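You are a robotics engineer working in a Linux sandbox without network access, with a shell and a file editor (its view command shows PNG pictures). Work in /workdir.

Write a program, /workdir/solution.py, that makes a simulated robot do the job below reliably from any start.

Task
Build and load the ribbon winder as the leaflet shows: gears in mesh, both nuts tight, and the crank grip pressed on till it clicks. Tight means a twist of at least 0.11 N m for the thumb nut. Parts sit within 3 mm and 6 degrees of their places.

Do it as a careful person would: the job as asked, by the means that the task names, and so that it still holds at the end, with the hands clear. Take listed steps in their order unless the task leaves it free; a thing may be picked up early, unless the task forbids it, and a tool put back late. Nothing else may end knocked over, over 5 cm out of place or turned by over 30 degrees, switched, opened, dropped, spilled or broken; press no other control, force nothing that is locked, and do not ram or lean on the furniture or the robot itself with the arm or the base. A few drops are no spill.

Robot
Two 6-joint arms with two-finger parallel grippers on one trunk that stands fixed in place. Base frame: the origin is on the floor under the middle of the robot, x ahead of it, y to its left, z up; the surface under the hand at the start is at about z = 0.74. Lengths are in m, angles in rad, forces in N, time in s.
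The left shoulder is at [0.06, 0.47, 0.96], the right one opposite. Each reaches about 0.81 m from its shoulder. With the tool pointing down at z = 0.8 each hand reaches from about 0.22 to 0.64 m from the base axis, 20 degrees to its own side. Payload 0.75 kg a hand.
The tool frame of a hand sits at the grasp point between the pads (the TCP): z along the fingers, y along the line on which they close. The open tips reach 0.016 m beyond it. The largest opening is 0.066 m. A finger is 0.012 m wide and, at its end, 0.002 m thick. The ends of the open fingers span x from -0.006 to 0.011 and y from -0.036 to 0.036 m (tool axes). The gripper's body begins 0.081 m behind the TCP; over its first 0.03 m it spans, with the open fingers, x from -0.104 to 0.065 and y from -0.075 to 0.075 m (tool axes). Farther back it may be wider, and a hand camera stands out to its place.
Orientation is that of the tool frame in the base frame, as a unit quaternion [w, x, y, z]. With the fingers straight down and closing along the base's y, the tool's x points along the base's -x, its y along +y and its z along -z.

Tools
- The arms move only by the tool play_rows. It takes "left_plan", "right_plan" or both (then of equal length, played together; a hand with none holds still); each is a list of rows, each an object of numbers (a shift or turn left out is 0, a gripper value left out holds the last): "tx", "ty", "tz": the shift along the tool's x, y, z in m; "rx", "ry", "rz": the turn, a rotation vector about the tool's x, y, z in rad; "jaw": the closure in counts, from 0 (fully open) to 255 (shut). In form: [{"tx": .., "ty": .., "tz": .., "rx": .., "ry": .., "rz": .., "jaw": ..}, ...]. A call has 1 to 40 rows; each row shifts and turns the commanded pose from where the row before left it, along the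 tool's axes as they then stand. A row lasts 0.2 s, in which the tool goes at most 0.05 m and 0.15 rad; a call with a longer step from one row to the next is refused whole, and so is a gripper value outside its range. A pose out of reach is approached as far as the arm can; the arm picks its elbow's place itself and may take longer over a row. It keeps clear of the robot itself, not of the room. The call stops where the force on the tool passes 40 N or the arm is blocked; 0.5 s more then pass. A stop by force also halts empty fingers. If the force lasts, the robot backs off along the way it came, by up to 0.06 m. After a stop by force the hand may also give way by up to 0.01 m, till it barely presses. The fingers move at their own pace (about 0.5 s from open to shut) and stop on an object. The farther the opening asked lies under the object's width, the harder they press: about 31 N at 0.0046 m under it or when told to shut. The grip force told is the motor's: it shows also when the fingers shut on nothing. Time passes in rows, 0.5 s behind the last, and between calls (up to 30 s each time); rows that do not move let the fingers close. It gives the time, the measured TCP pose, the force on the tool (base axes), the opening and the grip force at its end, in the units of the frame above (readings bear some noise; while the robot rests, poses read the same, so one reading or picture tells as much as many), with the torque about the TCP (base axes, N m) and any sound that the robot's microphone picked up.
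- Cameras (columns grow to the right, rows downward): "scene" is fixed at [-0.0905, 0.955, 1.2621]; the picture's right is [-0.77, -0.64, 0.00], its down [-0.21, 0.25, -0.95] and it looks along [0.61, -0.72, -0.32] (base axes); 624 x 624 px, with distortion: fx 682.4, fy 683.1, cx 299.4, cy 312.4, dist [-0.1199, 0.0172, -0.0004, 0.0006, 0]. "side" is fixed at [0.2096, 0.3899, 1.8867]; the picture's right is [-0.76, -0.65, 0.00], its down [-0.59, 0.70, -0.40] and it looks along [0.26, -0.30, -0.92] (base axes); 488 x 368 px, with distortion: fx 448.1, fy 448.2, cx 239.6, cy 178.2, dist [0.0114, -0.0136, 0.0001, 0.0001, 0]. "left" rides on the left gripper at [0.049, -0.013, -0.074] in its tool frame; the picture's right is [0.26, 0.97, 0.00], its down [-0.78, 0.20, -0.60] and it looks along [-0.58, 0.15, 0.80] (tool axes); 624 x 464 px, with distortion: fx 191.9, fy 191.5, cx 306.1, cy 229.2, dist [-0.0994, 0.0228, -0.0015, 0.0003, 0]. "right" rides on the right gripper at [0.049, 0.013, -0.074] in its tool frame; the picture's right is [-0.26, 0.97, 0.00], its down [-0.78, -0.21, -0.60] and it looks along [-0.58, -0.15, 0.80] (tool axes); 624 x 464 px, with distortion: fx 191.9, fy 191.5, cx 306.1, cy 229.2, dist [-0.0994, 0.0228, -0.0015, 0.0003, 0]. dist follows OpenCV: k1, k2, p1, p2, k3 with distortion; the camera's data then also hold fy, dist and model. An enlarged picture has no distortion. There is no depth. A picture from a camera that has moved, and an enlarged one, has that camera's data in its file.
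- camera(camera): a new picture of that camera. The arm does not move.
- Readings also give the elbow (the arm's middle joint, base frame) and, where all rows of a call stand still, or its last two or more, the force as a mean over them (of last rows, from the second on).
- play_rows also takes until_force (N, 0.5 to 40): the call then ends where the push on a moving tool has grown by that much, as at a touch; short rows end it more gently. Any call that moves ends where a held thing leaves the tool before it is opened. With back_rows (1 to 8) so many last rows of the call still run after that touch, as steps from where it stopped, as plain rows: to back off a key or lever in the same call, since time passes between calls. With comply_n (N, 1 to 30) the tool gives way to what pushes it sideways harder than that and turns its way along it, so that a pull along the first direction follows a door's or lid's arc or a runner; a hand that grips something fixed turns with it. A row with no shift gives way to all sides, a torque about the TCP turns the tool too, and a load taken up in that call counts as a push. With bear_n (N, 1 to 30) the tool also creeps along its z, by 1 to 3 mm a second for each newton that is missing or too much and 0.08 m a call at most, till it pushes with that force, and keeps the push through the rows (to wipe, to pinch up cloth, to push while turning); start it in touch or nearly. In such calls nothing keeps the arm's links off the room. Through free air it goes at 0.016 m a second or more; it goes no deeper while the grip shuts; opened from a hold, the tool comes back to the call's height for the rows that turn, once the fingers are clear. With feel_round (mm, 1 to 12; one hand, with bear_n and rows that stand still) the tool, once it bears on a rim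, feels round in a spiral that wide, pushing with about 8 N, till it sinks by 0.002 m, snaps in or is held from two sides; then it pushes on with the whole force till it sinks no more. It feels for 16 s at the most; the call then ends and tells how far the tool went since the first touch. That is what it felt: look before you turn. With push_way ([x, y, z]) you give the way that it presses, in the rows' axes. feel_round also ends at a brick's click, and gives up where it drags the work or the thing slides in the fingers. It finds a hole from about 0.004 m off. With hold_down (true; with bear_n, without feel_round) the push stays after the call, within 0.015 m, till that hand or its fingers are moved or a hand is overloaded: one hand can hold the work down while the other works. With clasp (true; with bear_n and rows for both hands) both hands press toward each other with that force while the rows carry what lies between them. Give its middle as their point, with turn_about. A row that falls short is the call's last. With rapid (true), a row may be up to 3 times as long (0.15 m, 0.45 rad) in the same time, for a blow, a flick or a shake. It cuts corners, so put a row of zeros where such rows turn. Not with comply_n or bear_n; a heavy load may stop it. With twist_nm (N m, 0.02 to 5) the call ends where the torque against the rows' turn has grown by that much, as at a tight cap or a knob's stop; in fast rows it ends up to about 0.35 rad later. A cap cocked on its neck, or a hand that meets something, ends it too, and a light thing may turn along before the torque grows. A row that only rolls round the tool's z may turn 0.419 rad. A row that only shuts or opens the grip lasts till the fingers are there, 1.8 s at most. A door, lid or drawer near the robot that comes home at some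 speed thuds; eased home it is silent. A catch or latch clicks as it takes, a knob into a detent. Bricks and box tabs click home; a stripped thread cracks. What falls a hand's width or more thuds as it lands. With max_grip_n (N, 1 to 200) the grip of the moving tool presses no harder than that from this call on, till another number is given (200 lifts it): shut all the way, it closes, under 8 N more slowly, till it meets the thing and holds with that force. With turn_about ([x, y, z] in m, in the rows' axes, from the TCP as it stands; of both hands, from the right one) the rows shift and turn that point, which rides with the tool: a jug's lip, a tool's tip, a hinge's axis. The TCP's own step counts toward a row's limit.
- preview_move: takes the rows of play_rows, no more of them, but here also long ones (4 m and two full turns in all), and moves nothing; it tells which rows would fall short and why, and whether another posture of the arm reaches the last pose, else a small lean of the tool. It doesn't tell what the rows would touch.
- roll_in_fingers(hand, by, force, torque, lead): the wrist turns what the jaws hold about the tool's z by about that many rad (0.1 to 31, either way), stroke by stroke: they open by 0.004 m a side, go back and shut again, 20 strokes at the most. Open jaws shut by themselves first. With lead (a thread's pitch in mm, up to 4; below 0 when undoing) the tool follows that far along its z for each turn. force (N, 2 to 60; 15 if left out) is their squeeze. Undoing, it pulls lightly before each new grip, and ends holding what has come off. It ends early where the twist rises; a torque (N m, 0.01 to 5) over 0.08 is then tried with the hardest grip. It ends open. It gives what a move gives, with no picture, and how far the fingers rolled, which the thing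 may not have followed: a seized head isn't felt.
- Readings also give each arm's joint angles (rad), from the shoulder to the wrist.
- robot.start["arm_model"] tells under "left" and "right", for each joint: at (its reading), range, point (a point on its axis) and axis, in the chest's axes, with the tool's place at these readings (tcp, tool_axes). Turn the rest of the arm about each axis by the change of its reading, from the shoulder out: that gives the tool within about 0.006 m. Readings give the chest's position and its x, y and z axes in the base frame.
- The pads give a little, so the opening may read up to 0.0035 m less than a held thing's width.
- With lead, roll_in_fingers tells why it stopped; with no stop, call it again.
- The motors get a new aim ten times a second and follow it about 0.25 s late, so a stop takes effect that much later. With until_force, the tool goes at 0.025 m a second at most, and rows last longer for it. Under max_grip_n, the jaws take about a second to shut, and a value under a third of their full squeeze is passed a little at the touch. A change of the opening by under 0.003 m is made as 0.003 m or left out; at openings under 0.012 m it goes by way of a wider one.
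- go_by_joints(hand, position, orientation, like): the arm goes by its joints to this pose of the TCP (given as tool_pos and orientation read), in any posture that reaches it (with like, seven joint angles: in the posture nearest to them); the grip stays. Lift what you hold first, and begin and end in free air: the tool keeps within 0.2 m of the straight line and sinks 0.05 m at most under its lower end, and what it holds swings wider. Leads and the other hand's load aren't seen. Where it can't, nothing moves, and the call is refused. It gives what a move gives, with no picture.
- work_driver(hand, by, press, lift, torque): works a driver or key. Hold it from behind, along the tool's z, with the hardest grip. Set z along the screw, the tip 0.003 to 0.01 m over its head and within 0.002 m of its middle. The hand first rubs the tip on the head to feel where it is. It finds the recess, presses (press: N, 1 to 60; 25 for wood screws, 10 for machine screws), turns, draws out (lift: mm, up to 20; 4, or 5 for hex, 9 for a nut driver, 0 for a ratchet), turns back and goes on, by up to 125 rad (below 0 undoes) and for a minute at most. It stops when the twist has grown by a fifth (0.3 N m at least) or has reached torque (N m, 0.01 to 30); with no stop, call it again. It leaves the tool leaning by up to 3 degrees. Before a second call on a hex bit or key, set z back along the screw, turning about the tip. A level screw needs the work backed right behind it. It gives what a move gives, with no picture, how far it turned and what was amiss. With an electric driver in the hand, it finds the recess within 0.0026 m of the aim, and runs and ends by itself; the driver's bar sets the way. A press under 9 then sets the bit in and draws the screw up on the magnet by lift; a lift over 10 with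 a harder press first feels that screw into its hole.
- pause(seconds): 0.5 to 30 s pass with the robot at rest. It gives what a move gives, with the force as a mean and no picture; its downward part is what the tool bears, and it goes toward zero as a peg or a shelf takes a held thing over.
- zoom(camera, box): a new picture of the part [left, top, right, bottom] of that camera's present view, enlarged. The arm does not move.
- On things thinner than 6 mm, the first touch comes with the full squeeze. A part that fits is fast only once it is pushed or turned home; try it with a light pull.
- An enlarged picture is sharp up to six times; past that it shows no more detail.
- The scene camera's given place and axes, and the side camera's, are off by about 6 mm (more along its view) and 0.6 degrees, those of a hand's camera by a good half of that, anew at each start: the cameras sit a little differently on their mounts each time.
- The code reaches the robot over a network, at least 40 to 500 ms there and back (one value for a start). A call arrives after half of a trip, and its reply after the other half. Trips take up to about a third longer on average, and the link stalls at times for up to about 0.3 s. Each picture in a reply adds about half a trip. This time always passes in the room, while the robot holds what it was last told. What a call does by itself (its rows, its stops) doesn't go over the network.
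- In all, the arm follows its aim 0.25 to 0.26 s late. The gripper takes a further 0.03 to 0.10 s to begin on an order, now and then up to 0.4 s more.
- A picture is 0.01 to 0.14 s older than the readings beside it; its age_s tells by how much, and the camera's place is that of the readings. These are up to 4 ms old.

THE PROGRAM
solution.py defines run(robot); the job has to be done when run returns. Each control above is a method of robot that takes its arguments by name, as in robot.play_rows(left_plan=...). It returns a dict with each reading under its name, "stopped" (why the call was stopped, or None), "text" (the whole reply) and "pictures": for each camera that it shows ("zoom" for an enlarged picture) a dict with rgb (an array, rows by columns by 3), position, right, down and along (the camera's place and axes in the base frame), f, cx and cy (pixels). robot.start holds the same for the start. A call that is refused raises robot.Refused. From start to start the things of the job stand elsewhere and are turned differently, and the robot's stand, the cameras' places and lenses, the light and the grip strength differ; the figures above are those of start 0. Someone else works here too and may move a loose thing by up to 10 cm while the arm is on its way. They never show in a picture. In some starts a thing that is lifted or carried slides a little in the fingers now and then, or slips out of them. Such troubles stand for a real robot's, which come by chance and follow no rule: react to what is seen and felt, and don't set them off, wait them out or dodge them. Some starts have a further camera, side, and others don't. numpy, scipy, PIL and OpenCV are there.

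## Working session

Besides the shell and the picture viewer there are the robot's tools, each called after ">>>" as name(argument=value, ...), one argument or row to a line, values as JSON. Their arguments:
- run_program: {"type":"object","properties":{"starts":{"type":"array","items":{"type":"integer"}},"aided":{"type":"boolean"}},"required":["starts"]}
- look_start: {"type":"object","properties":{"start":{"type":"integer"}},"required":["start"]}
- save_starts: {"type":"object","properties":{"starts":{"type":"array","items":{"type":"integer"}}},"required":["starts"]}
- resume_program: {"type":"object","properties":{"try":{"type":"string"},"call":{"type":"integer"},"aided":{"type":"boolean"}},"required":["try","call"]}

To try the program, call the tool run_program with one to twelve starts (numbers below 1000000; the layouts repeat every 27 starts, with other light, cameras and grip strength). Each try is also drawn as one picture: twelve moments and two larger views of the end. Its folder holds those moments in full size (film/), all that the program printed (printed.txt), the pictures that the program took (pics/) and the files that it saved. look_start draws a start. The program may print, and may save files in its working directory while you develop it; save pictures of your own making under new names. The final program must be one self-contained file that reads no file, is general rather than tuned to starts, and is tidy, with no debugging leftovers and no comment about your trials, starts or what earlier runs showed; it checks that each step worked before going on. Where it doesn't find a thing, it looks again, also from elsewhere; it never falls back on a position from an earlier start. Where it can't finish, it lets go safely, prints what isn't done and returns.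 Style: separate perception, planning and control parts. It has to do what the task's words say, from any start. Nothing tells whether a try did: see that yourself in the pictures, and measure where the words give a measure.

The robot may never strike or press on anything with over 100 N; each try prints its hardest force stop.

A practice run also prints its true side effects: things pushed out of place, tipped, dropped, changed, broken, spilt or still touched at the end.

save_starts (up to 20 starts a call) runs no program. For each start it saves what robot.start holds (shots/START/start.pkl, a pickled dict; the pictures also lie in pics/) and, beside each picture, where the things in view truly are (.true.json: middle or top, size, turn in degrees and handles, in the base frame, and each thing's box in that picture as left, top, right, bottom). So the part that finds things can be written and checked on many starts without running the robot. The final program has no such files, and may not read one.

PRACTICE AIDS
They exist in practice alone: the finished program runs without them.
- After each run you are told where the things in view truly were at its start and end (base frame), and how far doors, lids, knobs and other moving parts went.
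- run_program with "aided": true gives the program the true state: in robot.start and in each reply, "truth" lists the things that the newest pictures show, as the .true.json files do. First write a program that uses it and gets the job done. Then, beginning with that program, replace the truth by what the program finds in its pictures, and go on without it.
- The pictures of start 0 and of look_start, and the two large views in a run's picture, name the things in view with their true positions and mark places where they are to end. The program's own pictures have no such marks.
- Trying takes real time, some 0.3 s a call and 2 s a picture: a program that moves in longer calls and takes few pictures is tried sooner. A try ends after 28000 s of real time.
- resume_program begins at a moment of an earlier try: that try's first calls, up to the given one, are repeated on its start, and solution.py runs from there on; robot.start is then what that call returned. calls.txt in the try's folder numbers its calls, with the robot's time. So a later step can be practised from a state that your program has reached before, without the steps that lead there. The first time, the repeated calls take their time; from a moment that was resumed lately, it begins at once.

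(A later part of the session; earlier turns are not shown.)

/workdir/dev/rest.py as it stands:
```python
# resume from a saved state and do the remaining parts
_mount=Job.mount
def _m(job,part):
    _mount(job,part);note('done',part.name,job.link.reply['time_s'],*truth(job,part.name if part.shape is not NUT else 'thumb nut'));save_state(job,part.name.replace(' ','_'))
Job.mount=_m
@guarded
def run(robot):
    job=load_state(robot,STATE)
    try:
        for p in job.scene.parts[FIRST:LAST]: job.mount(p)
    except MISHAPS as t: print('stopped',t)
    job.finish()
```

```bash
cd /workdir && cat src/50_plan*
```

```text
# ======================================================================================
# Planning
# ======================================================================================

MARGINS = (0.012, 0.006, 0.003, 0.0015)
OPENING = 0.016
RELEASE = 0.008
UPRIGHT_REACH = 0.565
TRUNK_FRONT = 0.165
SPARE_PINCHES = {NUT: [(24.5, 8.5), (24.5, 11)], GRIP: [(12.4, 23), (13, 10)], SMALL_GEAR: [(38, 4)],
                 SPINDLE: [(57, 23.5)], FLANGE: [(57, 1.5)]}
SPINS = [frame(rz(angle)) for angle in np.arange(-180, 180, 12) * DEG]


def hand_pose(point, yaw, tilt=0.0):
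    """The tool with its fingertips about the point, tilted outward along the heading."""
    axes = rz(yaw) @ ry(np.pi - tilt)
    return frame(axes, np.asarray(point) - axes @ PINCH)


def between(start, end, share):
    return twisted(start, twist_between(start, end) * share)


@functools.cache
def gripper_skin(millimetres):
    """Points all over the gripper at that opening, in the tool frame."""
    fingers = [hull.skin(step) for hull, step in zip(finger_hulls(millimetres * MM), (1.5 * MM, 4 * MM) * 2)]
    return np.vstack(fingers + [hull.skin(5 * MM) for hull in BODY_HULLS]).astype(np.float32)


class Room:
    """Tells how near a pose brings the gripper, coming from above, to what a relief holds."""

    def __init__(self, relief, margins=MARGINS):
        self.relief, self.top = relief, relief.heights.max()
        self.grown = {margin: cv2.dilate(relief.heights, disc(margin, MAP_STEP)) for margin in margins}

    def clearance(self, pose, gap, load=np.zeros((0, 3)), headroom=1.2 * MM):
        points = apply(pose, np.vstack([gripper_skin(round(min(gap, FULL_GAP) / MM)), load]))
        points = points[points[:, 2] < self.top + headroom]
        cells = self.relief.cells(points)
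        return next((margin for margin, heights in self.grown.items()
                     if (points[:, 2] > heights[cells] + headroom).all()), 0)


def strain(model, pose, lift=0.07):
    """How awkward the arm's posture is at the pose and above it; infinite where it can't get there."""
    if apply(pose, BODY_HULLS[0].corners)[:, 0].min() < TRUNK_FRONT:
        return np.inf
    worst = 0
    for height in (0, lift):
        q = model.inverse(raised(pose, height))
        if q is None or (abs(q - model.offsets - USED_RANGE.mean(1)) > np.ptp(USED_RANGE, axis=1) / 2).any():
            return np.inf
        worst = max(worst, 8 * max(0, 0.95 - q[2]) ** 2 + 0.15 * q[5] ** 2 + 0.5 * q[3] ** 2 + 4 * max(0, 0.5 - q[4])
                    + 20 * max(0, q[1] - 1.12))
    return worst


def pose_cost(model, room, pose, gap, own=None):
    """The cost of having the open gripper at the pose: posture, tilt and nearness to things."""
    tilt = np.arccos(np.clip(-pose[2, 2], -1, 1))
    if tilt > 56 * DEG or abs(pose[2, 1]) > 0.5:
        return np.inf
    cost = strain(model, pose) + tilt ** 2 + 8 * pose[2, 1] ** 2
    if cost == np.inf or own and not (own.clearance(pose, gap) and own.clearance(pose, gap - OPENING + RELEASE)):
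        return np.inf
    clearance = room.clearance(pose, gap)
    return cost + 0.005 / clearance if clearance else np.inf


@dataclass
class Take:
    """How one arm takes a part."""
    cost: float
    model: ArmModel
    pose: np.ndarray       # the tool's
    swung: np.ndarray      # the part's, once the fingers are shut
    grasp: np.ndarray      # the tool's in the part's frame, but for a turn about the part's axis
    width: float
    opening: float


@dataclass
class Move:
    """How a part is taken, and the pose in which it is put down."""
    cost: float
    take: Take
    goal: np.ndarray
    staging: bool = False

    @property
    def put(self):
        return self.goal @ self.take.grasp


def grasps(part, staging):
    """Ways to pinch a part, each as the tool's pose in the part's frame, the width pinched and a cost."""
    if part.shape is NUT and not staging:
        return [(hand_pose((-PINCH[0], 0, (part.pinch[1] - 1.5) * MM), 0), part.pinch[0] * MM, 0)]
    tilts = [0, 10, 20, 30, 40, 45, 50] if lean_of(part.pose) < 10 * DEG else range(-180, 180, 5)
    ways = []
    for cost, (width, height) in enumerate([part.pinch] + SPARE_PINCHES.get(part.shape, []) * staging):
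        for tilt in tilts:
            depth = 4 if cost else 1.5
            if part.shape is GRIP:
                depth = np.interp(abs(abs(tilt) - 90), (0, 20, 50), (4.8, 3.7, 2.4))
            ways.append((hand_pose(height * MM * UP, 0, tilt * DEG) @ shift(0, 0, depth * MM), width * MM, cost))
    return ways + (end_grasps(part, [0], [0], [0]) if part.shape is GRIP and staging else [])


def end_grasps(part, askews, asides, tilts):
    """Ways to pinch a lying part by its ends: so many degrees from corner to corner, so many millimetres aside."""
    across = frame(rot((np.pi / 2, 0, 0)), part.middle)
    return [(across @ hand_pose(np.array([aside, 0, -3]) * MM, (yaw + askew) * DEG, tilt * DEG), 2 * part.middle[2],
             1 + (abs(askew) + abs(aside)) / 10)
            for yaw, askew, aside, tilt in itertools.product((0, 180), askews, asides, tilts)]


def plan_takes(scene, models, part, ways, skew=0, slack=0):
    """The takes of a part that the ways to pinch it allow, cheapest first.

    With a skew, the closing fingers swing it round by that angle. They may come to rest the slack too high.
    """
    sunk = slack + np.clip((scene.ground().resting(part.shape, part.pose) - part.pose)[2, 3], 0, 3 * MM)
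    pose, alone = raised(part.pose, sunk), Relief(0)
    alone.add_points(apply(pose, part.shape.skin))
    room, own = Room(scene.relief([part])), Room(alone, MARGINS[-1:])
    takes = []
    for grasp, width, extra in ways:
        opening = (width + 0.01 * abs(np.sin(skew))) / np.cos(skew) + OPENING
        tips = [pose @ spin @ grasp @ shift(*PINCH) for spin in SPINS]
        tools = [frame(rz(skew) @ tip[:3, :3], tip[:3, 3]) @ shift(*-PINCH) for tip in tips]
        for model in models if opening < FULL_GAP or not skew else ():
            costs = [pose_cost(model, room, tool, opening, own) for tool in tools]
            if min(costs) < np.inf:
                tool, spin = raised(tools[np.argmin(costs)], -sunk), SPINS[np.argmin(costs)]
                takes.append(Take(min(costs) + extra, model, tool, tool @ inv(spin @ grasp), grasp, width, opening))
    return sorted(takes, key=lambda take: take.cost)


def cheapest_put(model, room, grasp, gap, goals):
    """The cost and the part's pose for the best of the goals, each a pose with a cost of its own."""
    poses = [(goal @ spin, extra) for goal, extra in goals for spin in SPINS]
    return min(((extra + pose_cost(model, room, pose @ grasp, gap), pose) for pose, extra in poses),
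               key=lambda put: put[0], default=(np.inf, None))


def plan_move(room, takes, goals):
    """The cheapest way to bring a part to one of the goals by one of the takes, or None."""
    best = Move(np.inf, None, None)
    for take in takes:
        if take.cost + min((extra for _, extra in goals), default=np.inf) < best.cost:
            cost, goal = cheapest_put(take.model, room, take.grasp, take.width + OPENING, goals)
            best = min(best, Move(take.cost + cost, take, goal), key=lambda move: move.cost)
    return best if best.take else None


def plan_put(scene, model, part, held, width, tiers):
    """The tool's pose and the part's for bringing a held part to a goal of the first list that has one in reach."""
    room = Room(scene.relief([part]))
    for goals in tiers:
        cost, goal = cheapest_put(model, room, inv(held), width + OPENING, goals)
        if cost < np.inf:
            return goal @ inv(held), goal
    raise Trouble(f"the {part.name} cannot be put down as it is held")


def aligned(tool, held, goal):
    """The tool's pose, changed as little as can be, that puts the held part's origin and axis at the goal's."""
    axes = tool[:3, :3] @ held[:3, :3]
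    return frame(turn_onto(axes[:, 2], goal[:3, 2]) @ axes, goal[:3, 3]) @ inv(held)


def plan_look(scene, models, point):
    """An arm and a pose of its tool from which its camera sees the point well, or as well as it can."""
    room = Room(scene.relief())
    options = [(model, hand_pose(point + height * UP, bearing(point - model.shoulder), tilt * DEG) @ shift(0, 0, -back))
               for model in models for height in (0.03, 0.06) for tilt in (0, 15, 30, 45)
               for back in (0.01, 0.05, 0.12, 0.2)]
    costs = [pose_cost(model, room, pose, FULL_GAP) + 20 * norm(pose[:3, 3] - point) for model, pose in options]
    if min(costs) == np.inf:
        raise Trouble("a thing lies out of reach")
    model, pose = options[np.argmin(costs)]
    return model.side, pose


def staging_spots(scene, models, part, keep_out):
    """A few free, flat places, each with a cost for how unhandy it is for the right arm."""
    ground, patch = scene.ground(), disc(0.045, MAP_STEP)
    rough = cv2.dilate(scene.relief([part]).heights, patch) - cv2.erode(ground.heights, patch)
    spots = ground_grid(0, 0.015, ((0.3, 0.6), (-0.5, 0.45))).reshape(-1, 3)
    spots[:, 2] = ground.under(spots)
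    spots = spots[(rough[ground.cells(spots)] < MM) & scene.holds(spots) & ~plate_covers(scene.base, spots, 0.05)]
    spots = spots[~keep_out(spots, 0.05)]
    away = norm((spots - models[0].shoulder)[:, :2])
    costs = 8 * abs(away - 0.47) + 30 * np.maximum(away - 0.53, 0) + 2 * norm((spots - scene.base[:3, 3])[:, :2])
    chosen = []
    for index in np.argsort(costs):
        if all(norm(spots[index] - other) > 0.1 for other, _ in chosen):
            chosen.append((spots[index], costs[index]))
    return chosen


def staging_tiers(scene, models, part, keep_out):
    """Lists of goals on free places, the most wanted first.

    They have the part upright, then leaning so that it falls upright, then on its side, then further over.
    A goal on its side also costs what it then takes to pick the part up for standing it up.
    """
    spots, ground, room = staging_spots(scene, models, part, keep_out), scene.ground(), Room(scene.relief([part]))

    def leaning(lean, some):
        return [(raised(ground.resting(part.shape, frame(turn, spot) @ shift(*-part.middle)), MM * (lean > 0)), cost)
                for turn in attitudes([lean], 30) for spot, cost in some]

    def next_cost(goal):
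        width, height = np.array(part.pinch) * MM
        tools = [goal @ hand_pose(height * UP, spin, tilt * DEG) for spin in (0, np.pi) for tilt in (-40, 50)]
        return min(pose_cost(model, room, tool, width + OPENING) for model in models for tool in tools)

    yield leaning(0, spots[:3])
    yield leaning(0, spots[3:])
    for lean in range(20, part.rights_from + 1, 15):
        yield leaning(lean, spots[:2])
    if part.shape in (GRIP, NUT):
        for some in (spots[:2], spots[2:6]):
            yield [(goal, cost + next_cost(goal)) for goal, cost in leaning(89, some)]
    for lean in range(105, 181, 15):
        yield leaning(lean, spots[:2])


def take_tiers(scene, models, part):
    """Lists of takes for moving a part, the surest first. The last ones get the grip from close behind an edge."""
    skews = [(0,), (20, -20), (40, -40), (55, -55)] if part.shape is GRIP else [(0,)]
    for slack, some in itertools.product((0, 2.5 * MM), skews):
        yield [take for skew in some for take in plan_takes(scene, models, part, grasps(part, True), skew * DEG, slack)]
    for slack in (0, 2.5 * MM, 5 * MM, 8 * MM) if part.shape is GRIP else ():
        yield plan_takes(scene, models, part, end_grasps(part, (0, 12, -12), (0, 4, -4), (0, 4, 8)), 0, slack)


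def plan_staging(scene, models, part, keep_out):
    """A move that leaves the part handier than it is, or None."""
    room = Room(scene.relief([part]))
    for takes in take_tiers(scene, models, part):
        for goals in staging_tiers(scene, models, part, keep_out) if takes else ():
            move = plan_move(room, takes, goals)
            if move:
                move.staging = True
                return move
    return None


def plan_fetch(scene, models, part):
    """The move that brings the part to its seat or, failing that, to a handier place; None if there is neither.

    The grip is stood up first, so that the hand can press it straight down.
    """
    lying = part.shape is GRIP and lean_of(part.pose) > 20 * DEG
    takes = [] if lying else plan_takes(scene, models, part, grasps(part, False))
    return (plan_move(Room(scene.relief([part])), takes, [(scene.seat(part), 0)])
            or plan_staging(scene, models, part, nowhere))


def nowhere(points, margin):
    return np.zeros(len(points), bool)


def plate_covers(pose, points, margin):
    local = apply(inv(pose), points)[..., :2]
    return norm(np.maximum(abs(local) - np.array(PLATE_SIZE[:2]) * MM / 2, 0)) < margin


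def base_in_reach(models, base, slack=0.0):
    """Whether the right hand reaches both studs from straight above, and the left its posts at a slant."""
    posts = apply(base, np.array([[x, 0, 0] for x in (CRANK_X, SPINDLE_X, SUPPLY_X)]) * MM)
    right, left = (norm((posts - model.shoulder)[:, :2]) for model in models)
    return right[:2].max() < UPRIGHT_REACH - 0.01 + slack and left[1:].max() < 0.68 + slack


def plan_drag(scene, models):
    """Poses of the base along the way to where the hands reach its posts, clear of the boards."""
    rims = np.vstack([apply(board, BOARD.points) for board in scene.boards])
    corners = np.array(rectangle(*PLATE_SIZE)) * MM
    start, ways = scene.base, []
    for x, y in ground_grid(0, 0.01, ((0.27, 0.46), (-0.16, 0.08))).reshape(-1, 3)[:, :2]:
        end = frame(start[:3, :3], (x, y, start[2, 3]))
        if base_in_reach(models, end) and apply(end, corners)[:, 0].min() > NEAR_EDGE + 0.02:
            for bend in (0, 0.5, 1):
                knee = frame(start[:3, :3], start[:3, 3] + (bend * (x - start[0, 3]), 0, 0))
                way = [between(a, b, share) for a, b in ((start, knee), (knee, end)) for share in (0.25, 0.5, 0.75, 1)]
                tight = sum(plate_covers(pose, rims, margin).any() / margin
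                            for pose in way[1:] if pose[0, 3] < start[0, 3] - 0.01 for margin in (0.002, 0.012, 0.03))
                ways.append((norm(end[:3, 3] - start[:3, 3]) + 0.01 * bend + 0.0003 * tight, way))
    if not ways:
        raise Trouble("there is no place for the base within reach")
    return min(ways, key=lambda way: way[0])[1]


def plan_towing_grasp(scene, models):
    """The arm and the tool's pose for pulling the base by a bare post, as low as can be."""
    room = Room(scene.relief())
    shaft = apply(scene.base, scene.tow_post())
    options = []
    for model, height, turn, tilt in itertools.product(models, (36, 44, 52, 62), range(-30, 31, 10), range(0, 51, 5)):
        heading = bearing(shaft - model.shoulder) + turn * DEG
        pose = hand_pose(shaft + height * MM * UP, heading, tilt * DEG) @ shift(0, 0, 8 * MM)
        options.append((pose_cost(model, room, pose, 0.024) + height / 15 + (turn / 30) ** 2, model.side, pose))
    cost, side, pose = min(options, key=lambda option: option[0])
    if cost == np.inf:
        raise Trouble("the base is out of reach")
    return side, pose


def towing_pose(model, grasp, start, place):
    """The tool's pose, from its grasp of a post at the start, when the post has come to a new place."""
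    turn = bearing(place - model.shoulder) - bearing(start - model.shoulder)
    return shift(*(place - start)[:2], 0) @ swivelled(grasp, start, turn)


def eased(count):
    """Shares of a way for so many rows at full speed, with a gentle start and end."""
    steps = np.r_[0.4, np.ones(max(0, count - 1)), 0.5, 0.2] if count > 1 else np.array([0.7, 0.3])
    return np.cumsum(steps) / steps.sum()


def joints_for(model, pose):
    q = model.inverse(pose)
    if q is None:
        raise Trouble(f"the {model.side} arm cannot reach that far")
    return q


def joints_toward(model, pose):
    """Joint angles for the pose or, where the arm would be all but stretched, for one nearer the shoulder."""
    wrist = pose[:3, 3] - HAND * pose[:3, 2] - model.shoulder
    excess = norm(wrist[:2]) - np.sqrt(0.6035 ** 2 - wrist[2] ** 2)
    return joints_for(model, shift(*(-max(0, excess) * unit(wrist[:2])), 0) @ pose)


def straight_path(model, start, end, step):
    """Joint angles, row by row, that take the tool straight from one pose to another."""
    whole = twist_between(start, end)
    count = int(max(norm(whole[3:]) / step, norm(whole[:3]) / (5 * step))) + 1
    return [joints_toward(model, between(start, end, share)) for share in eased(count)]


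def swing_path(model, start, end):
    """Joint angles, row by row, that turn evenly while the fingertips change their height evenly."""
    first, last = joints_toward(model, start), joints_toward(model, end)
    heights = apply(start, PINCH)[2], apply(end, PINCH)[2]
    rough = [model.forward(q) for q in np.linspace(first, last, 9)]
    lengths = sum(norm(twist_between(a, b).reshape(2, 3)) for a, b in itertools.pairwise(rough))
    path = []
    for share in eased(int(max(lengths / [0.12, 0.035])) + 1):
        q = first + (last - first) * share
        passed = model.forward(q)
        level = joints_toward(model, raised(passed, np.interp(share, (0, 1), heights) - apply(passed, PINCH)[2]))
        path.append(q if abs(level - q).max() > 0.5 else level)
    return path


def plan_travel(model, room, start, end, gap, load=np.zeros((0, 3))):
    """A path up from one pose, across as low as is safe, and down to another."""
    tips = apply(start, PINCH)[2], apply(end, PINCH)[2]
    for level in min(tips) + np.arange(0, 0.2, 0.015):
        up, over = (raised(pose, max(0, level - tip)) for pose, tip in zip((start, end), tips))
        across = swing_path(model, up, over)
        poses = [model.forward(q) for a, b in itertools.pairwise(across) for q in (a, (a + b) / 2)]
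        if all(room.clearance(pose, gap, load, 0.012) == MARGINS[0] for pose in poses):
            return ((straight_path(model, start, up, 0.015) if level > tips[0] else []) + across
                    + (straight_path(model, over, end, 0.015) if level > tips[1] else []))
    raise Trouble("there is no free way for the arm")
```

```bash
cd /workdir && cat src/20_shapes* src/25_scene* src/30_view*
```

```text
# ======================================================================================
# Models of the things
# ======================================================================================

FIELD_STEP, FIELD_RIM = 0.1 * MM, 0.03


class Shape:
    """A thing made of upright cylinders, with the edges that it shows. Given in millimetres.

    solids: (radius, bottom, top, x, y); rims: (radius, height, x, y); paths: polylines.
    """

    def __init__(self, solids=(), rims=(), paths=(), step=1.5):
        self.solids = np.array([(*solid, 0, 0)[:5] for solid in solids], float).reshape(-1, 5) * MM
        self.step = step * MM
        points, tangents = [], []
        for radius, height, x, y in ((*rim, 0, 0)[:4] for rim in rims):
            ring = circle(int(np.clip(2 * np.pi * radius / step, 14, 56)))
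            points.append((ring * radius + [x, y, height]) * MM)
            tangents.append(np.cross(UP, ring))
        for path in paths:
            for start, end in itertools.pairwise(np.array(path, float) * MM):
                line, along = self.segment(start, end)
                points.append(line)
                tangents.append(along)
        self.points, self.tangents = np.vstack(points), np.vstack(tangents)

    def skin(self):
        """Points all over the solids' surface."""
        rings = []
        for radius, bottom, top, x, y in self.solids:
            section = [(radius, z) for z in np.arange(bottom, top, 2 * MM)]
            section += [(r, z) for r in np.arange(radius, 0, -1.2 * MM) for z in (bottom, top)]
            rings += [circle(int(r / MM * 5) + 3) * r + [x, y, z] for r, z in section]
        return np.vstack(rings)

    def joined(self, shape, pose):
        """This shape with another, upright one standing in it."""
        whole = Shape.__new__(Shape)
        solids = shape.solids.copy()
        solids[:, 1:3] += pose[2, 3]
        solids[:, 3:] = solids[:, 3:] @ pose[:2, :2].T + pose[:2, 3]
        whole.step, whole.solids = self.step, np.vstack([self.solids, solids])
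        whole.points = np.vstack([self.points, apply(pose, shape.points)])
        whole.tangents = np.vstack([self.tangents, shape.tangents @ pose[:3, :3].T])
        return whole

    def segment(self, start, end):
        count = max(1, round(norm(end - start) / self.step))
        shares = (np.arange(count)[:, None] + 0.5) / count
        return start + (end - start) * shares, np.tile(unit(end - start), (count, 1))

    def outline(self, eye):
        """Pieces of the curved sides' outline as seen from the eye."""
        for radius, bottom, top, x, y in self.solids:
            toward = eye[:2] - (x, y)
            if top - bottom > 4 * MM and norm(toward) > 1.5 * radius:
                for angle in bearing(toward) + np.array([1, -1]) * np.arccos(radius / norm(toward)):
                    foot = np.array([x + radius * np.cos(angle), y + radius * np.sin(angle), 0])
                    yield self.segment(foot + (bottom + MM) * UP, foot + (top - MM) * UP)

    def edges(self, eye):
        """Points and tangents of the edges that show from the eye, all in the shape's own frame."""
        pieces = [(self.points, self.tangents), *self.outline(eye)]
        points, tangents = (np.vstack(column) for column in zip(*pieces))
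        shown = ~self.hides(points, eye, -0.15 * MM)
        return points[shown], tangents[shown]

    def hides(self, points, eye, margin):
        """Which of the points a solid, grown by the margin, hides from the eye."""
        radius, bottom, top = self.solids[:, :3].T
        way = (eye - points)[:, None]
        start = points[:, None, :2] - self.solids[:, 3:]
        a = np.sum(way[..., :2] ** 2, -1) + 1e-12
        b = np.sum(way[..., :2] * start, -1)
        root = np.sqrt(np.maximum(b * b - a * (np.sum(start ** 2, -1) - (radius + margin) ** 2), 0))
        levels = np.array([bottom - margin - points[:, 2:], top + margin - points[:, 2:]]) / (way[..., 2] + 1e-12)
        enter = np.maximum(np.maximum((-b - root) / a, levels.min(0)), 0)
        leave = np.minimum(np.minimum((-b + root) / a, levels.max(0)), 1)
        return (enter < leave).any(1)


class Lathe(Shape):
    """A smoothly turned thing, given by (radius, height) along its profile."""

    def __init__(self, profile, rims):
        super().__init__([(min(a[0], b[0]), a[1], b[1]) for a, b in itertools.pairwise(profile)], rims)
        self.profile = np.array(profile) * MM

    def outline(self, eye):
        pieces = [self.segment(start, end) for start, end in itertools.pairwise(self.profile)]
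        for corner, (before, after) in zip(self.profile[1:], itertools.pairwise(unit(np.diff(self.profile, axis=0)))):
            slopes = np.linspace(before, after, int((before[0] - after[0]).clip(0) / 0.06))
            pieces.append((np.tile(corner, (len(slopes), 1)), slopes))
        (radius, height), (widening, rise) = (np.vstack(column).T for column in zip(*pieces))
        cosine = (radius + widening / rise * (eye[2] - height)) / (norm(eye[:2]) + 1e-9)
        keep = abs(cosine) < 1
        for sign in (1, -1):
            angle = bearing(eye) + sign * np.arccos(np.clip(cosine, -1, 1))
            points = np.c_[radius * np.cos(angle), radius * np.sin(angle), height]
            normals = np.c_[rise * np.cos(angle), rise * np.sin(angle), -widening]
            yield points[keep], unit(np.cross(normals, eye - points))[keep]

    def field(self):
        """The distance from the surface, below zero inside, on a grid of heights and radii round the thing."""
        radii, heights = np.meshgrid(*(np.arange(low + FIELD_STEP / 2, 0.08, FIELD_STEP) for low in (0, -FIELD_RIM)))
        inside = radii < np.interp(heights, self.profile[:, 1], self.profile[:, 0], 0, 0)
        cells = ndimage.distance_transform_edt(~inside) - ndimage.distance_transform_edt(inside)
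        return (cells - 0.5 * np.sign(cells)) * FIELD_STEP

    def passing(self, eye, rays):
        """How far each ray from the eye passes beside the thing; below zero where it goes through."""
        half = self.profile[-1, 1] / 2
        depths = (rays @ (half * UP - eye))[:, None] + np.linspace(-half, half, 90)
        points = eye + rays[:, None] * depths[..., None]
        cells = np.array([points[..., 2] + FIELD_RIM, norm(points[..., :2])]) / FIELD_STEP - 0.5
        return ndimage.map_coordinates(self.field, cells, order=1, mode="nearest").min(1)


class Thinned:
    """A shape whose edges count once where they hide one another, as a rim seen edge-on does."""

    def __init__(self, shape):
        self.shape = shape

    def edges(self, eye):
        points, tangents = self.shape.edges(eye)
        places = unit(points - eye) * norm(eye)
        crowd = (norm(places[:, None] - places) < 0.6 * self.shape.step).sum(1)
        keep = np.diff(np.floor(np.cumsum(1 / crowd)), prepend=0) > 0
        return points[keep], tangents[keep]


def circle(count):
    angles = np.linspace(0, 2 * np.pi, count, endpoint=False)
    return np.c_[np.cos(angles), np.sin(angles), 0 * angles]


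def rectangle(length, width, height):
    return [(x * length / 2, y * width / 2, height) for x, y in ((-1, -1), (1, -1), (1, 1), (-1, 1), (-1, -1))]


BOARD_SIZE = (259.3, 229.3, 14)
PLATE_SIZE = (223.9, 98.9, 9.6)
BOARD = Shape(paths=[rectangle(*BOARD_SIZE)], step=10)
PLATE = Shape(paths=[rectangle(*PLATE_SIZE)], step=8)

# The base's x runs from the supply post to the crank's stud.
CRANK_X, IDLER_X, SPINDLE_X, SUPPLY_X = 72.4, 24.4, -6.1, -77.0
BASE = Shape(
    solids=[(7, 9.6, 13, x) for x in (CRANK_X, IDLER_X, SPINDLE_X)]
    + [(3, 13, 37.5, CRANK_X), (2.5, 37.5, 46.5, CRANK_X), (3, 13, 30, IDLER_X), (3, 13, 76.5, SPINDLE_X),
       (2.5, 76.5, 85, SPINDLE_X), (9, 9.6, 35, SUPPLY_X), (26, 35, 38, SUPPLY_X), (4.5, 38, 69, SUPPLY_X),
       (2.5, 9.6, 69, -40.5, -38)],
    rims=[(7, 13, x) for x in (CRANK_X, IDLER_X, SPINDLE_X)] + [(26, 38, SUPPLY_X), (26, 35, SUPPLY_X)],
    paths=[rectangle(*PLATE_SIZE)], step=3.5)
PIN_X = 22.0
LARGE_GEAR = Shape(solids=[(32, 2, 6), (26.4, 0, 8), (11, 8, 23.9), (4.6, 8, 10, PIN_X), (3, 10, 22, PIN_X)],
                   rims=[(26.4, 8), (11, 8), (11, 23.9), (3.25, 24)])
HUB = Shape(solids=[(11, 8, 23.9)], rims=[(11, 23.9)])
PIN = Shape(solids=[(4.6, 8, 10), (3, 10, 22)], rims=[(4.6, 8), (4.6, 10), (3, 10), (3, 21), (2.2, 22)], step=1)
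SMALL_GEAR = Shape(solids=[(19.6, 2, 6), (14.4, 0, 8), (8, 8, 17.9)], rims=[(14.4, 8), (8, 8), (8, 17.9), (3.25, 18)])
SPINDLE = Shape(solids=[(14.5, 2, 6), (7, 0, 22), (28.5, 22, 25), (4.95, 25, 63)],
                rims=[(28.5, 22), (28.5, 25), (4.95, 25), (4.95, 62.2), (3.25, 63)])
CORE = Shape(solids=[(20.3, 0, 25)], rims=[(20.3, 0), (20.3, 25), (6.1, 25)])
FLANGE = Shape(solids=[(28.6, 0, 3), (11, 3, 12)], rims=[(28.6, 0), (28.6, 3), (11, 3), (11, 12), (5.35, 12)])
ROLL = Shape(solids=[(28.5, 0, 25)], rims=[(28.5, 0.3), (28.5, 25), (6, 25)])
NUT = Shape(solids=[(7, 0, 4), (12.15, 4, 13)], rims=[(7, 0), (12.15, 4.2), (12.15, 12.9), (2.8, 13)])
GRIP = Lathe(profile=[(6.5, 0), (6.5, 11), (6, 30), (7.5, 40), (7.5, 47.2), (7.1, 48.5), (6.3, 49.3),
                      (5, 49.8), (3, 49.9)], rims=[(6.5, 0), (6.5, 10.8)])


def squashed_core(gap, across):
    """The card core as fingers with that gap, closing along a line of its own frame, press it to an oval."""
    narrow = min(1, (gap / MM + 1.5) / 40.6)
    ring = np.vstack([circle(40), circle(1)]) * (1 + 0.4 * (1 - narrow), narrow, 0) @ rz(np.pi / 2 - bearing(across))
    rims = [ring * radius + height * UP for radius, height in ((20.3, 0), (20.3, 25), (6.1, 25))]
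    return Shape([(20.2 * narrow, 0, 25)], paths=rims, step=3)


@dataclass(eq=False)
class Part:
    """A loose part of the kit and its place on the base. Sizes in millimetres."""
    name: str
    shape: Shape
    colour: str
    blob: tuple            # radius of its patch of colour, and the patch's height over the ground
    pinch: tuple           # width and height at which the fingers take it
    post: tuple            # the x of its post on the base, the post's top and the part's seat
    rights_from: int       # the lean, in degrees, from which it falls upright
    squeeze: float = FULL_SQUEEZE
    pose: np.ndarray = None
    mounted: bool = False
    missed_at: tuple = ()  # places where it was sought in vain

    @property
    def middle(self):
        return UP * self.shape.solids[:, 2].max() / 2

    @property
    def rise(self):
        """How far its post reaches above its seat."""
        return (self.post[1] - self.post[2]) * MM

    @property
    def hover(self):
        """The height over its seat at which it is clear of its post and, for the grip, of the nut beside it."""
        return self.rise + (0.02 if self.shape is GRIP else 0.008)

    @property
    def centre(self):
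        return apply(self.pose, self.middle)

    @property
    def radius(self):
        return norm(self.shape.skin - self.middle).max()

    def give_up_place(self):
        """Notes that the part is not to be had where it was thought to be."""
        self.missed_at, self.pose, self.mounted = (*self.missed_at, self.centre), None, False


def make_kit():
    """The parts in the leaflet's order."""
    return [Part("large gear", LARGE_GEAR, "white", (28, 9), (22, 17), (CRANK_X, 46.5, 13), 65),
            Part("small gear", SMALL_GEAR, "yellow", (17, 9), (16, 14), (IDLER_X, 30, 13), 65),
            Part("geared spindle", SPINDLE, "black", (27, 24), (10, 32), (SPINDLE_X, 85, 13), 0),
            Part("empty core", CORE, "white", (19, 24), (40.6, 15), (SPINDLE_X, 85, 38), 50, squeeze=2),
            Part("top flange", FLANGE, "blue", (27, 4), (22, 9), (SPINDLE_X, 85, 63), 80),
            Part("spindle nut", NUT, "yellow", (11, 9), (24.5, 5.5), (SPINDLE_X, 85, 76.5), 50),
            Part("crank nut", NUT, "yellow", (11, 9), (24.5, 5.5), (CRANK_X, 46.5, 37.5), 50),
            Part("crank grip", GRIP, "red", (12, 8), (14, 36), (CRANK_X, 35, 23), 0),
            Part("supply roll", ROLL, "red", (28, 22), (57, 15), (SUPPLY_X, 69, 38), 50, squeeze=6)]

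# ======================================================================================
# Model of the scene
# ======================================================================================

MAP_AREA = ((0.0, 0.92), (-0.8, 0.8))
SEARCH_AREA = ((0.17, 0.86), (-0.62, 0.58))
NEAR_EDGE = 0.19
MAP_STEP = 1.5 * MM
MAP_CORNER = np.array(MAP_AREA)[:, 0]


def ground_grid(height, step, area):
    xs, ys = (np.arange(low, high, step) for low, high in area)
    return np.dstack([*np.meshgrid(xs, ys, indexing="ij"), np.full((len(xs), len(ys)), height)])


def disc(radius, step):
    return cv2.getStructuringElement(cv2.MORPH_ELLIPSE, (2 * round(radius / step) + 1,) * 2)


class Relief:
    """The height of what stands on the table, at each place."""

    def __init__(self, table):
        self.heights = np.full(np.int32(np.ptp(MAP_AREA, axis=1) / MAP_STEP), table, np.float32)

    def cells(self, points):
        cells = np.clip(np.rint((points[..., :2] - MAP_CORNER) / MAP_STEP), 0, np.array(self.heights.shape) - 1)
        return cells[..., 0].astype(int), cells[..., 1].astype(int)

    def add_slab(self, pose, size):
        corners = apply(pose, np.array(rectangle(*size)[:4]) * MM)
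        cv2.fillConvexPoly(self.heights, np.int32(self.cells(corners))[::-1].T.copy(), float(corners[:, 2].mean()))

    def add_points(self, points):
        np.maximum.at(self.heights, self.cells(points), points[:, 2])

    def under(self, points):
        return self.heights[self.cells(points)]

    def resting(self, shape, pose):
        """The pose, let down or lifted till the shape rests on the relief."""
        points = apply(pose, shape.skin)
        return raised(pose, np.percentile(self.under(points) - points[:, 2], 99))


class Scene:
    """What is known of the things on the table."""

    def __init__(self, boards, base):
        self.boards, self.base = boards, base
        self.table = boards[0][2, 3]
        self.parts = make_kit()

    def holds(self, points, beyond=0.135):
        """Which points lie in the kit's part of the table, at most so far beyond the boards' middles."""
        xs, ys = np.array([board[:2, 3] for board in self.boards]).T
        return ((points[..., 0] > NEAR_EDGE + 0.02) & (points[..., 0] < xs.max() + beyond)
                & (points[..., 1] > ys.min() - 0.27) & (points[..., 1] < ys.max() + 0.25))

    def bodies(self, without=()):
        """Shape and pose of the base and of each part whose place is known."""
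        return [(BASE, self.base)] + [(part.shape, part.pose) for part in self.parts
                                      if part.pose is not None and part not in without]

    def ground(self):
        relief = Relief(self.table)
        relief.add_slab(self.base, PLATE_SIZE)
        for board in self.boards:
            relief.add_slab(board, BOARD_SIZE)
        return relief

    def relief(self, without=()):
        relief = self.ground()
        for shape, pose in self.bodies(without):
            relief.add_points(apply(pose, shape.skin))
        return relief

    def seat(self, part):
        """The pose that the part is to have on the base."""
        x, _, height = np.array(part.post) * MM
        place = np.array([x, 0, height])
        if part.shape is GRIP:
            place += rz(yaw_of(inv(self.base) @ self.parts[0].pose)) @ (PIN_X * MM, 0, 0)
        return self.base @ shift(*place)

    def height(self, part):
        """How high the part is over its seat."""
        return (inv(self.seat(part)) @ part.pose)[2, 3]

    def is_seated(self, part):
        return part.mounted and self.height(part) < 2.5 * MM

    def tow_post(self):
        """The foot, in the base's frame, of a tall post that is still bare."""
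        taken = any(part.mounted and part.shape is SPINDLE for part in self.parts)
        return np.array([SUPPLY_X if taken else SPINDLE_X, 0, 0]) * MM

    def move_base(self, pose):
        for part in self.parts:
            if part.mounted:
                part.pose = pose @ inv(self.base) @ part.pose
        self.base = pose

# ======================================================================================
# Perception: pictures and edges
# ======================================================================================

class View:
    """A picture from a hand's camera, with the readings of the moment."""

    def __init__(self, picture, model, reply):
        self.model, self.reply = model, reply
        self.gap = reply[model.side + "_finger_gap"]
        self.image = cv2.GaussianBlur(picture["rgb"].astype(np.float32), (0, 0), 0.6)
        self.size = np.array(self.image.shape[1::-1])
        self.focal = np.array([picture["f"], picture.get("fy", picture["f"])])
        self.centre = np.array([picture["cx"], picture["cy"]]) - 0.5
        self.distortion = np.array(picture.get("dist", np.zeros(5)), float)
        self.finger_depth = None
        self.update()

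    def update(self):
        """Takes over the arm's present calibration."""
        self.tool = self.model.true_pose(self.reply)
        self.pose = self.tool @ self.model.mount
        self.eye = self.pose[:3, 3]

    def project(self, points):
        local = (points - self.eye) @ self.pose[:3, :3]
        flat = local[..., :2] / np.maximum(local[..., 2:], np.maximum(1e-4, norm(local)[..., None] / 3))
        x, y = flat[..., 0], flat[..., 1]
        k1, k2, p1, p2, k3 = self.distortion
        r2 = x * x + y * y
        gain = 1 + r2 * (k1 + r2 * (k2 + r2 * k3))
        return np.stack([x * gain + 2 * p1 * x * y + p2 * (r2 + 2 * x * x),
                         y * gain + 2 * p2 * x * y + p1 * (r2 + 2 * y * y)], -1) * self.focal + self.centre

    def rays(self, pixels):
        """Unit rays through the pixels, in the camera's axes."""
        flat = ((pixels - self.centre) / self.focal).reshape(-1, 1, 2)
        flat = cv2.undistortPointsIter(flat, np.eye(3), self.distortion, None, None, (3, 12, 1e-5))[:, 0]
        return unit(np.c_[flat, np.ones(len(flat))]).reshape(*pixels.shape[:-1], 3)

    def sample(self, pixels, image=None, mode=cv2.INTER_LINEAR):
        image = self.image if image is None else image
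        grid = pixels.reshape(len(pixels), -1, 2).astype(np.float32)
        values = cv2.remap(image, grid, None, mode, borderMode=cv2.BORDER_REPLICATE)
        return values.reshape(pixels.shape[:-1] + image.shape[2:])

    def clear(self, pixels, distance):
        """Which pixels lie in the picture with no finger nearer than the distance."""
        if self.finger_depth is None:
            mount = self.model.mount
            grid = np.dstack(np.meshgrid(*(np.arange(0.0, size + 2, 3) for size in self.size)))
            rays = self.rays(grid) @ mount[:3, :3].T
            depth = np.min([hull.entry(mount[:3, 3], rays, 0.5 * MM) for hull in finger_hulls(self.gap)], 0)
            depth[rays[..., 2] < -0.05] = 0
            self.finger_depth = cv2.erode(np.minimum(depth, 9).astype(np.float32), np.ones((3, 3)))
        inside = np.all((pixels > 2) & (pixels < self.size - 3), -1)
        return inside & (self.sample(pixels / 3, self.finger_depth, cv2.INTER_NEAREST) > distance)

    def sees(self, points):
        return self.clear(self.project(points), norm(points - self.eye))

    def tints(self):
        """Per pixel: the logarithms of green over red and of blue over red, and the brightness."""
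        logs = np.log(self.image + 4)
        return np.dstack([logs[..., 1:] - logs[..., :1] - self.model.tint, self.image.max(2)]).astype(np.float32)

    def paint(self, colour):
        """A picture of how much each pixel has of a colour."""
        green, blue, bright = self.tints().transpose(2, 0, 1)
        return {"red": lambda: ramp(green, -0.5, -0.8),
                "yellow": lambda: ramp(green - blue, 0.45, 0.9) * ramp(green, -0.6, -0.45),
                "blue": lambda: ramp(blue - green, 0.2, 0.4) * ramp(blue, 0.4, 0.7),
                "wood": lambda: ramp(blue, -0.15, -0.25),
                "white": lambda: 2 * np.log(self.image[..., 2] + 20),
                "black": lambda: -np.log(bright + 10)}[colour]()

    def uncovered(self, bodies):
        """A picture that is zero where the bodies show, and one elsewhere."""
        mask = np.ones(self.image.shape[:2], np.float32)
        for shape, pose in bodies:
            for radius, bottom, top, x, y in shape.solids:
                rims = np.vstack([circle(16) * (radius + 1.5 * MM) + [x, y, z] for z in (bottom, top + MM)])
                if (apply(inv(self.pose) @ pose, rims)[:, 2] > 0).all():
                    cv2.fillConvexPoly(mask, cv2.convexHull(np.int32(self.project(apply(pose, rims)))), 0)
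        return mask

    def gradients(self):
        soft = cv2.GaussianBlur(np.sqrt(self.image), (0, 0), np.clip(self.focal[0] / 400, 0.6, 2.5))
        return [cv2.Sobel(soft, cv2.CV_32F, *order, scale=np.clip(self.focal[0] / 400, 1, 2.5))
                for order in ((1, 0), (0, 1))]


@dataclass
class Matches:
    """Edge points of a model against the edges found beside them in one picture."""
    rows: np.ndarray       # pixels that each point moves across its edge, per twist of the model
    misses: np.ndarray     # pixels from each point to the edge found
    weights: np.ndarray    # zero where no edge was found
    pixels: np.ndarray

    def normal_equations(self, tolerance):
        weights = self.weights / (1 + (self.misses / tolerance) ** 2) / tolerance ** 2
        return self.rows.T @ (self.rows * weights[:, None]), self.rows.T @ (weights * self.misses)

    def support(self, tolerance):
        """How many of the points lie on an edge."""
        return np.sum(self.weights * np.exp(-0.5 * (self.misses / tolerance) ** 2))


def shown_edges(view, shape, pose, others=(), behind_fingers=True):
    """The model's edge points that the view shows: places, pixels and edge normals in the picture."""
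    points, tangents = shape.edges(apply(inv(pose), view.eye))
    points, tangents = apply(pose, points), tangents @ pose[:3, :3].T
    pixels = view.project(points)
    along = view.project(points + 0.1 * MM * tangents) - pixels
    keep = np.ones(len(points), bool)
    if behind_fingers and len(points):
        keep = view.clear(pixels, norm(points - view.eye) + 3 * MM)
    for other, place in others:
        keep &= ~other.hides(apply(inv(place), points), apply(inv(place), view.eye), 0.7 * MM)
    return points[keep], pixels[keep], unit(along[keep] @ [[0, 1], [-1, 0]])


def match_edges(view, shape, pose, reach, others=(), region=None, behind_fingers=True):
    """Looks across each shown edge point, so many pixels either way, for the best edge.

    With a region (a picture of values from 0 to 1) only its border counts.
    """
    points, pixels, normals = shown_edges(view, shape, pose, others, behind_fingers)
    if not len(points):
        return Matches(np.zeros((0, 6)), np.zeros(0), np.zeros(0), pixels)
    step = 0.5 if reach < 8 else 1.0
    offsets = np.arange(-reach - 2, reach + 2.01, step)
    line = pixels[:, None] + normals[:, None] * offsets[:, None]
    colours = view.sample(line)
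    strength = norm(ndimage.gaussian_filter1d(colours, 0.6 / step, 1, order=1, mode="nearest")) / step
    contrast = strength / (2 * np.sqrt(colours.mean(2) + 8))
    merit = np.sqrt(contrast) * np.exp(-0.5 * (offsets / (0.7 * reach)) ** 2)
    merit[:, 1:-1] *= (strength[:, 1:-1] >= strength[:, :-2]) & (strength[:, 1:-1] >= strength[:, 2:])
    merit[:, abs(offsets) > reach] = 0
    if behind_fingers:
        merit *= view.clear(line, norm(points - view.eye)[:, None] + 3 * MM)
    if region is not None:
        drop = view.sample(line - 2 * normals[:, None], region) - view.sample(line + 2 * normals[:, None], region)
        merit *= drop ** 2 * (drop > 0.3)
    index, best = np.arange(len(points)), np.clip(merit.argmax(1), 1, len(offsets) - 2)
    before, peak, after = (strength[index, best + side] for side in (-1, 0, 1))
    misses = offsets[best] + step * np.clip((after - before) / (2 * (2 * peak - before - after) + 1e-6), -1, 1)
    weights = (merit[index, best] > 0) * np.clip((contrast[index, best] - 0.1) / 0.4, 0, 1)
    moved = view.project(points[:, None] + 0.1 * MM * np.eye(3)) - pixels[:, None]
    slopes = np.einsum("nij,nj->ni", moved, normals) / (0.1 * MM)
    return Matches(np.c_[np.cross(points - pose[:3, 3], slopes), slopes], misses, weights, pixels)
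```

```bash
cd /workdir && cp -r src /tmp/src_052 && cat dev/cases.py && cat dev/t2.py && cat dev/multi.py && cat dev/mkrest.sh
```

```text
# every examine view of the aided runs, with scene and truth
from load import *
def scene_of(S):
    sc=Scene(S['boards'],S['base'])
    for p,(T,m) in zip(sc.parts,S['parts']): p.pose,p.mounted=T,m
    return sc
def cases(paths,names=None):
    for path in paths:
        M,V,poses,L=load_views(path);calls=np.cumsum([l[0] not in('note','start') for l in L])+n0(L)
        states=sorted((pickle.load(open(f,'rb')) for f in glob.glob(path+'/state_*.pkl')),key=lambda s:s['n'])
        for v in V:
            a=L[v.i+1][1] if v.i+1<len(L) and L[v.i+1][0]=='note' else None
            if not a or a[0]!='examine' or (names and not any(n in a[1] for n in names)): continue
            sc=scene_of([s for s in states if s['n']<=calls[v.i]][-1]);p=next(q for q in sc.parts if q.name==a[1])
            b=[x[1] for x in L[:v.i] if x[0]=='note' and x[1][0]=='base']
            if b: sc.move_base(b[-1][2])
            c=apply(a[3],p.middle);T=[t for t in v.reply.get('truth',[]) if t['name']==('thumb nut' if p.shape is NUT else p.name)]
            t=min(T,key=lambda t:norm(t['centre']-c)) if T else None
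            yield path[5:],calls[v.i],v,sc,p,a,t
from cases import *
# all logged close looks with a poor flat fit: old against new
paths=sorted(p for p in glob.glob('runs/03[89]_*')+glob.glob('runs/04[1245]_*') if glob.glob(p+'/state_*.pkl'))
paths=paths[int(sys.argv[1])::2]
for path in paths:
  try: C=list(cases([path],['gear','spindle','core','flange','roll']))
  except Exception as e: print(path,'skip',repr(e)[:60]);continue
  for name,n,v,sc,p,a,t in C:
    if len(a)>4 or t is None or (a[2]>=.6 and lean_of(a[3])<5*DEG) or p.shape is NUT: continue
    c=apply(a[3],p.middle);pose,sh=fit_part([v],sc,p,c,.009,.6)
    sunk=lambda T:(sc.ground().resting(p.shape,T)[2,3]-T[2,3])/MM
    print(name,n,p.name,'old %.2f l%.0f sunk %.0f'%(a[2],lean_of(a[3])/DEG,sunk(a[3])),((c-t['centre'])/MM).round(),'new %.2f l%.0f sunk %.0f'%(sh,lean_of(pose)/DEG,sunk(pose)),'true',t.get('tilt'),((apply(pose,p.middle)-t['centre'])/MM).round(),flush=True)
# multi.py run:lo:hi ... [scale]
from show import *
I=[];Lb=[];sc=0.62
for a in sys.argv[1:]:
    if ':' not in a: sc=float(a);continue
    r,lo,hi=a.split(':');ims,lab=shots('runs/'+r,int(lo),int(hi));I+=ims;Lb+=[r[4:]+' '+l for l in lab]
n=len(I);sheet(I,'/tmp/a.png',1 if n==1 else 2 if n<=4 else 3 if n<=9 else 4,sc,Lb)
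cd /workdir; (cat src/*.py dev/logger.py; echo "STATE,FIRST,LAST='/workdir/runs/$1.pkl',$2,$3"; cat dev/rest.py) > solution.py; python -m py_compile solution.py && rm -rf __pycache__
```

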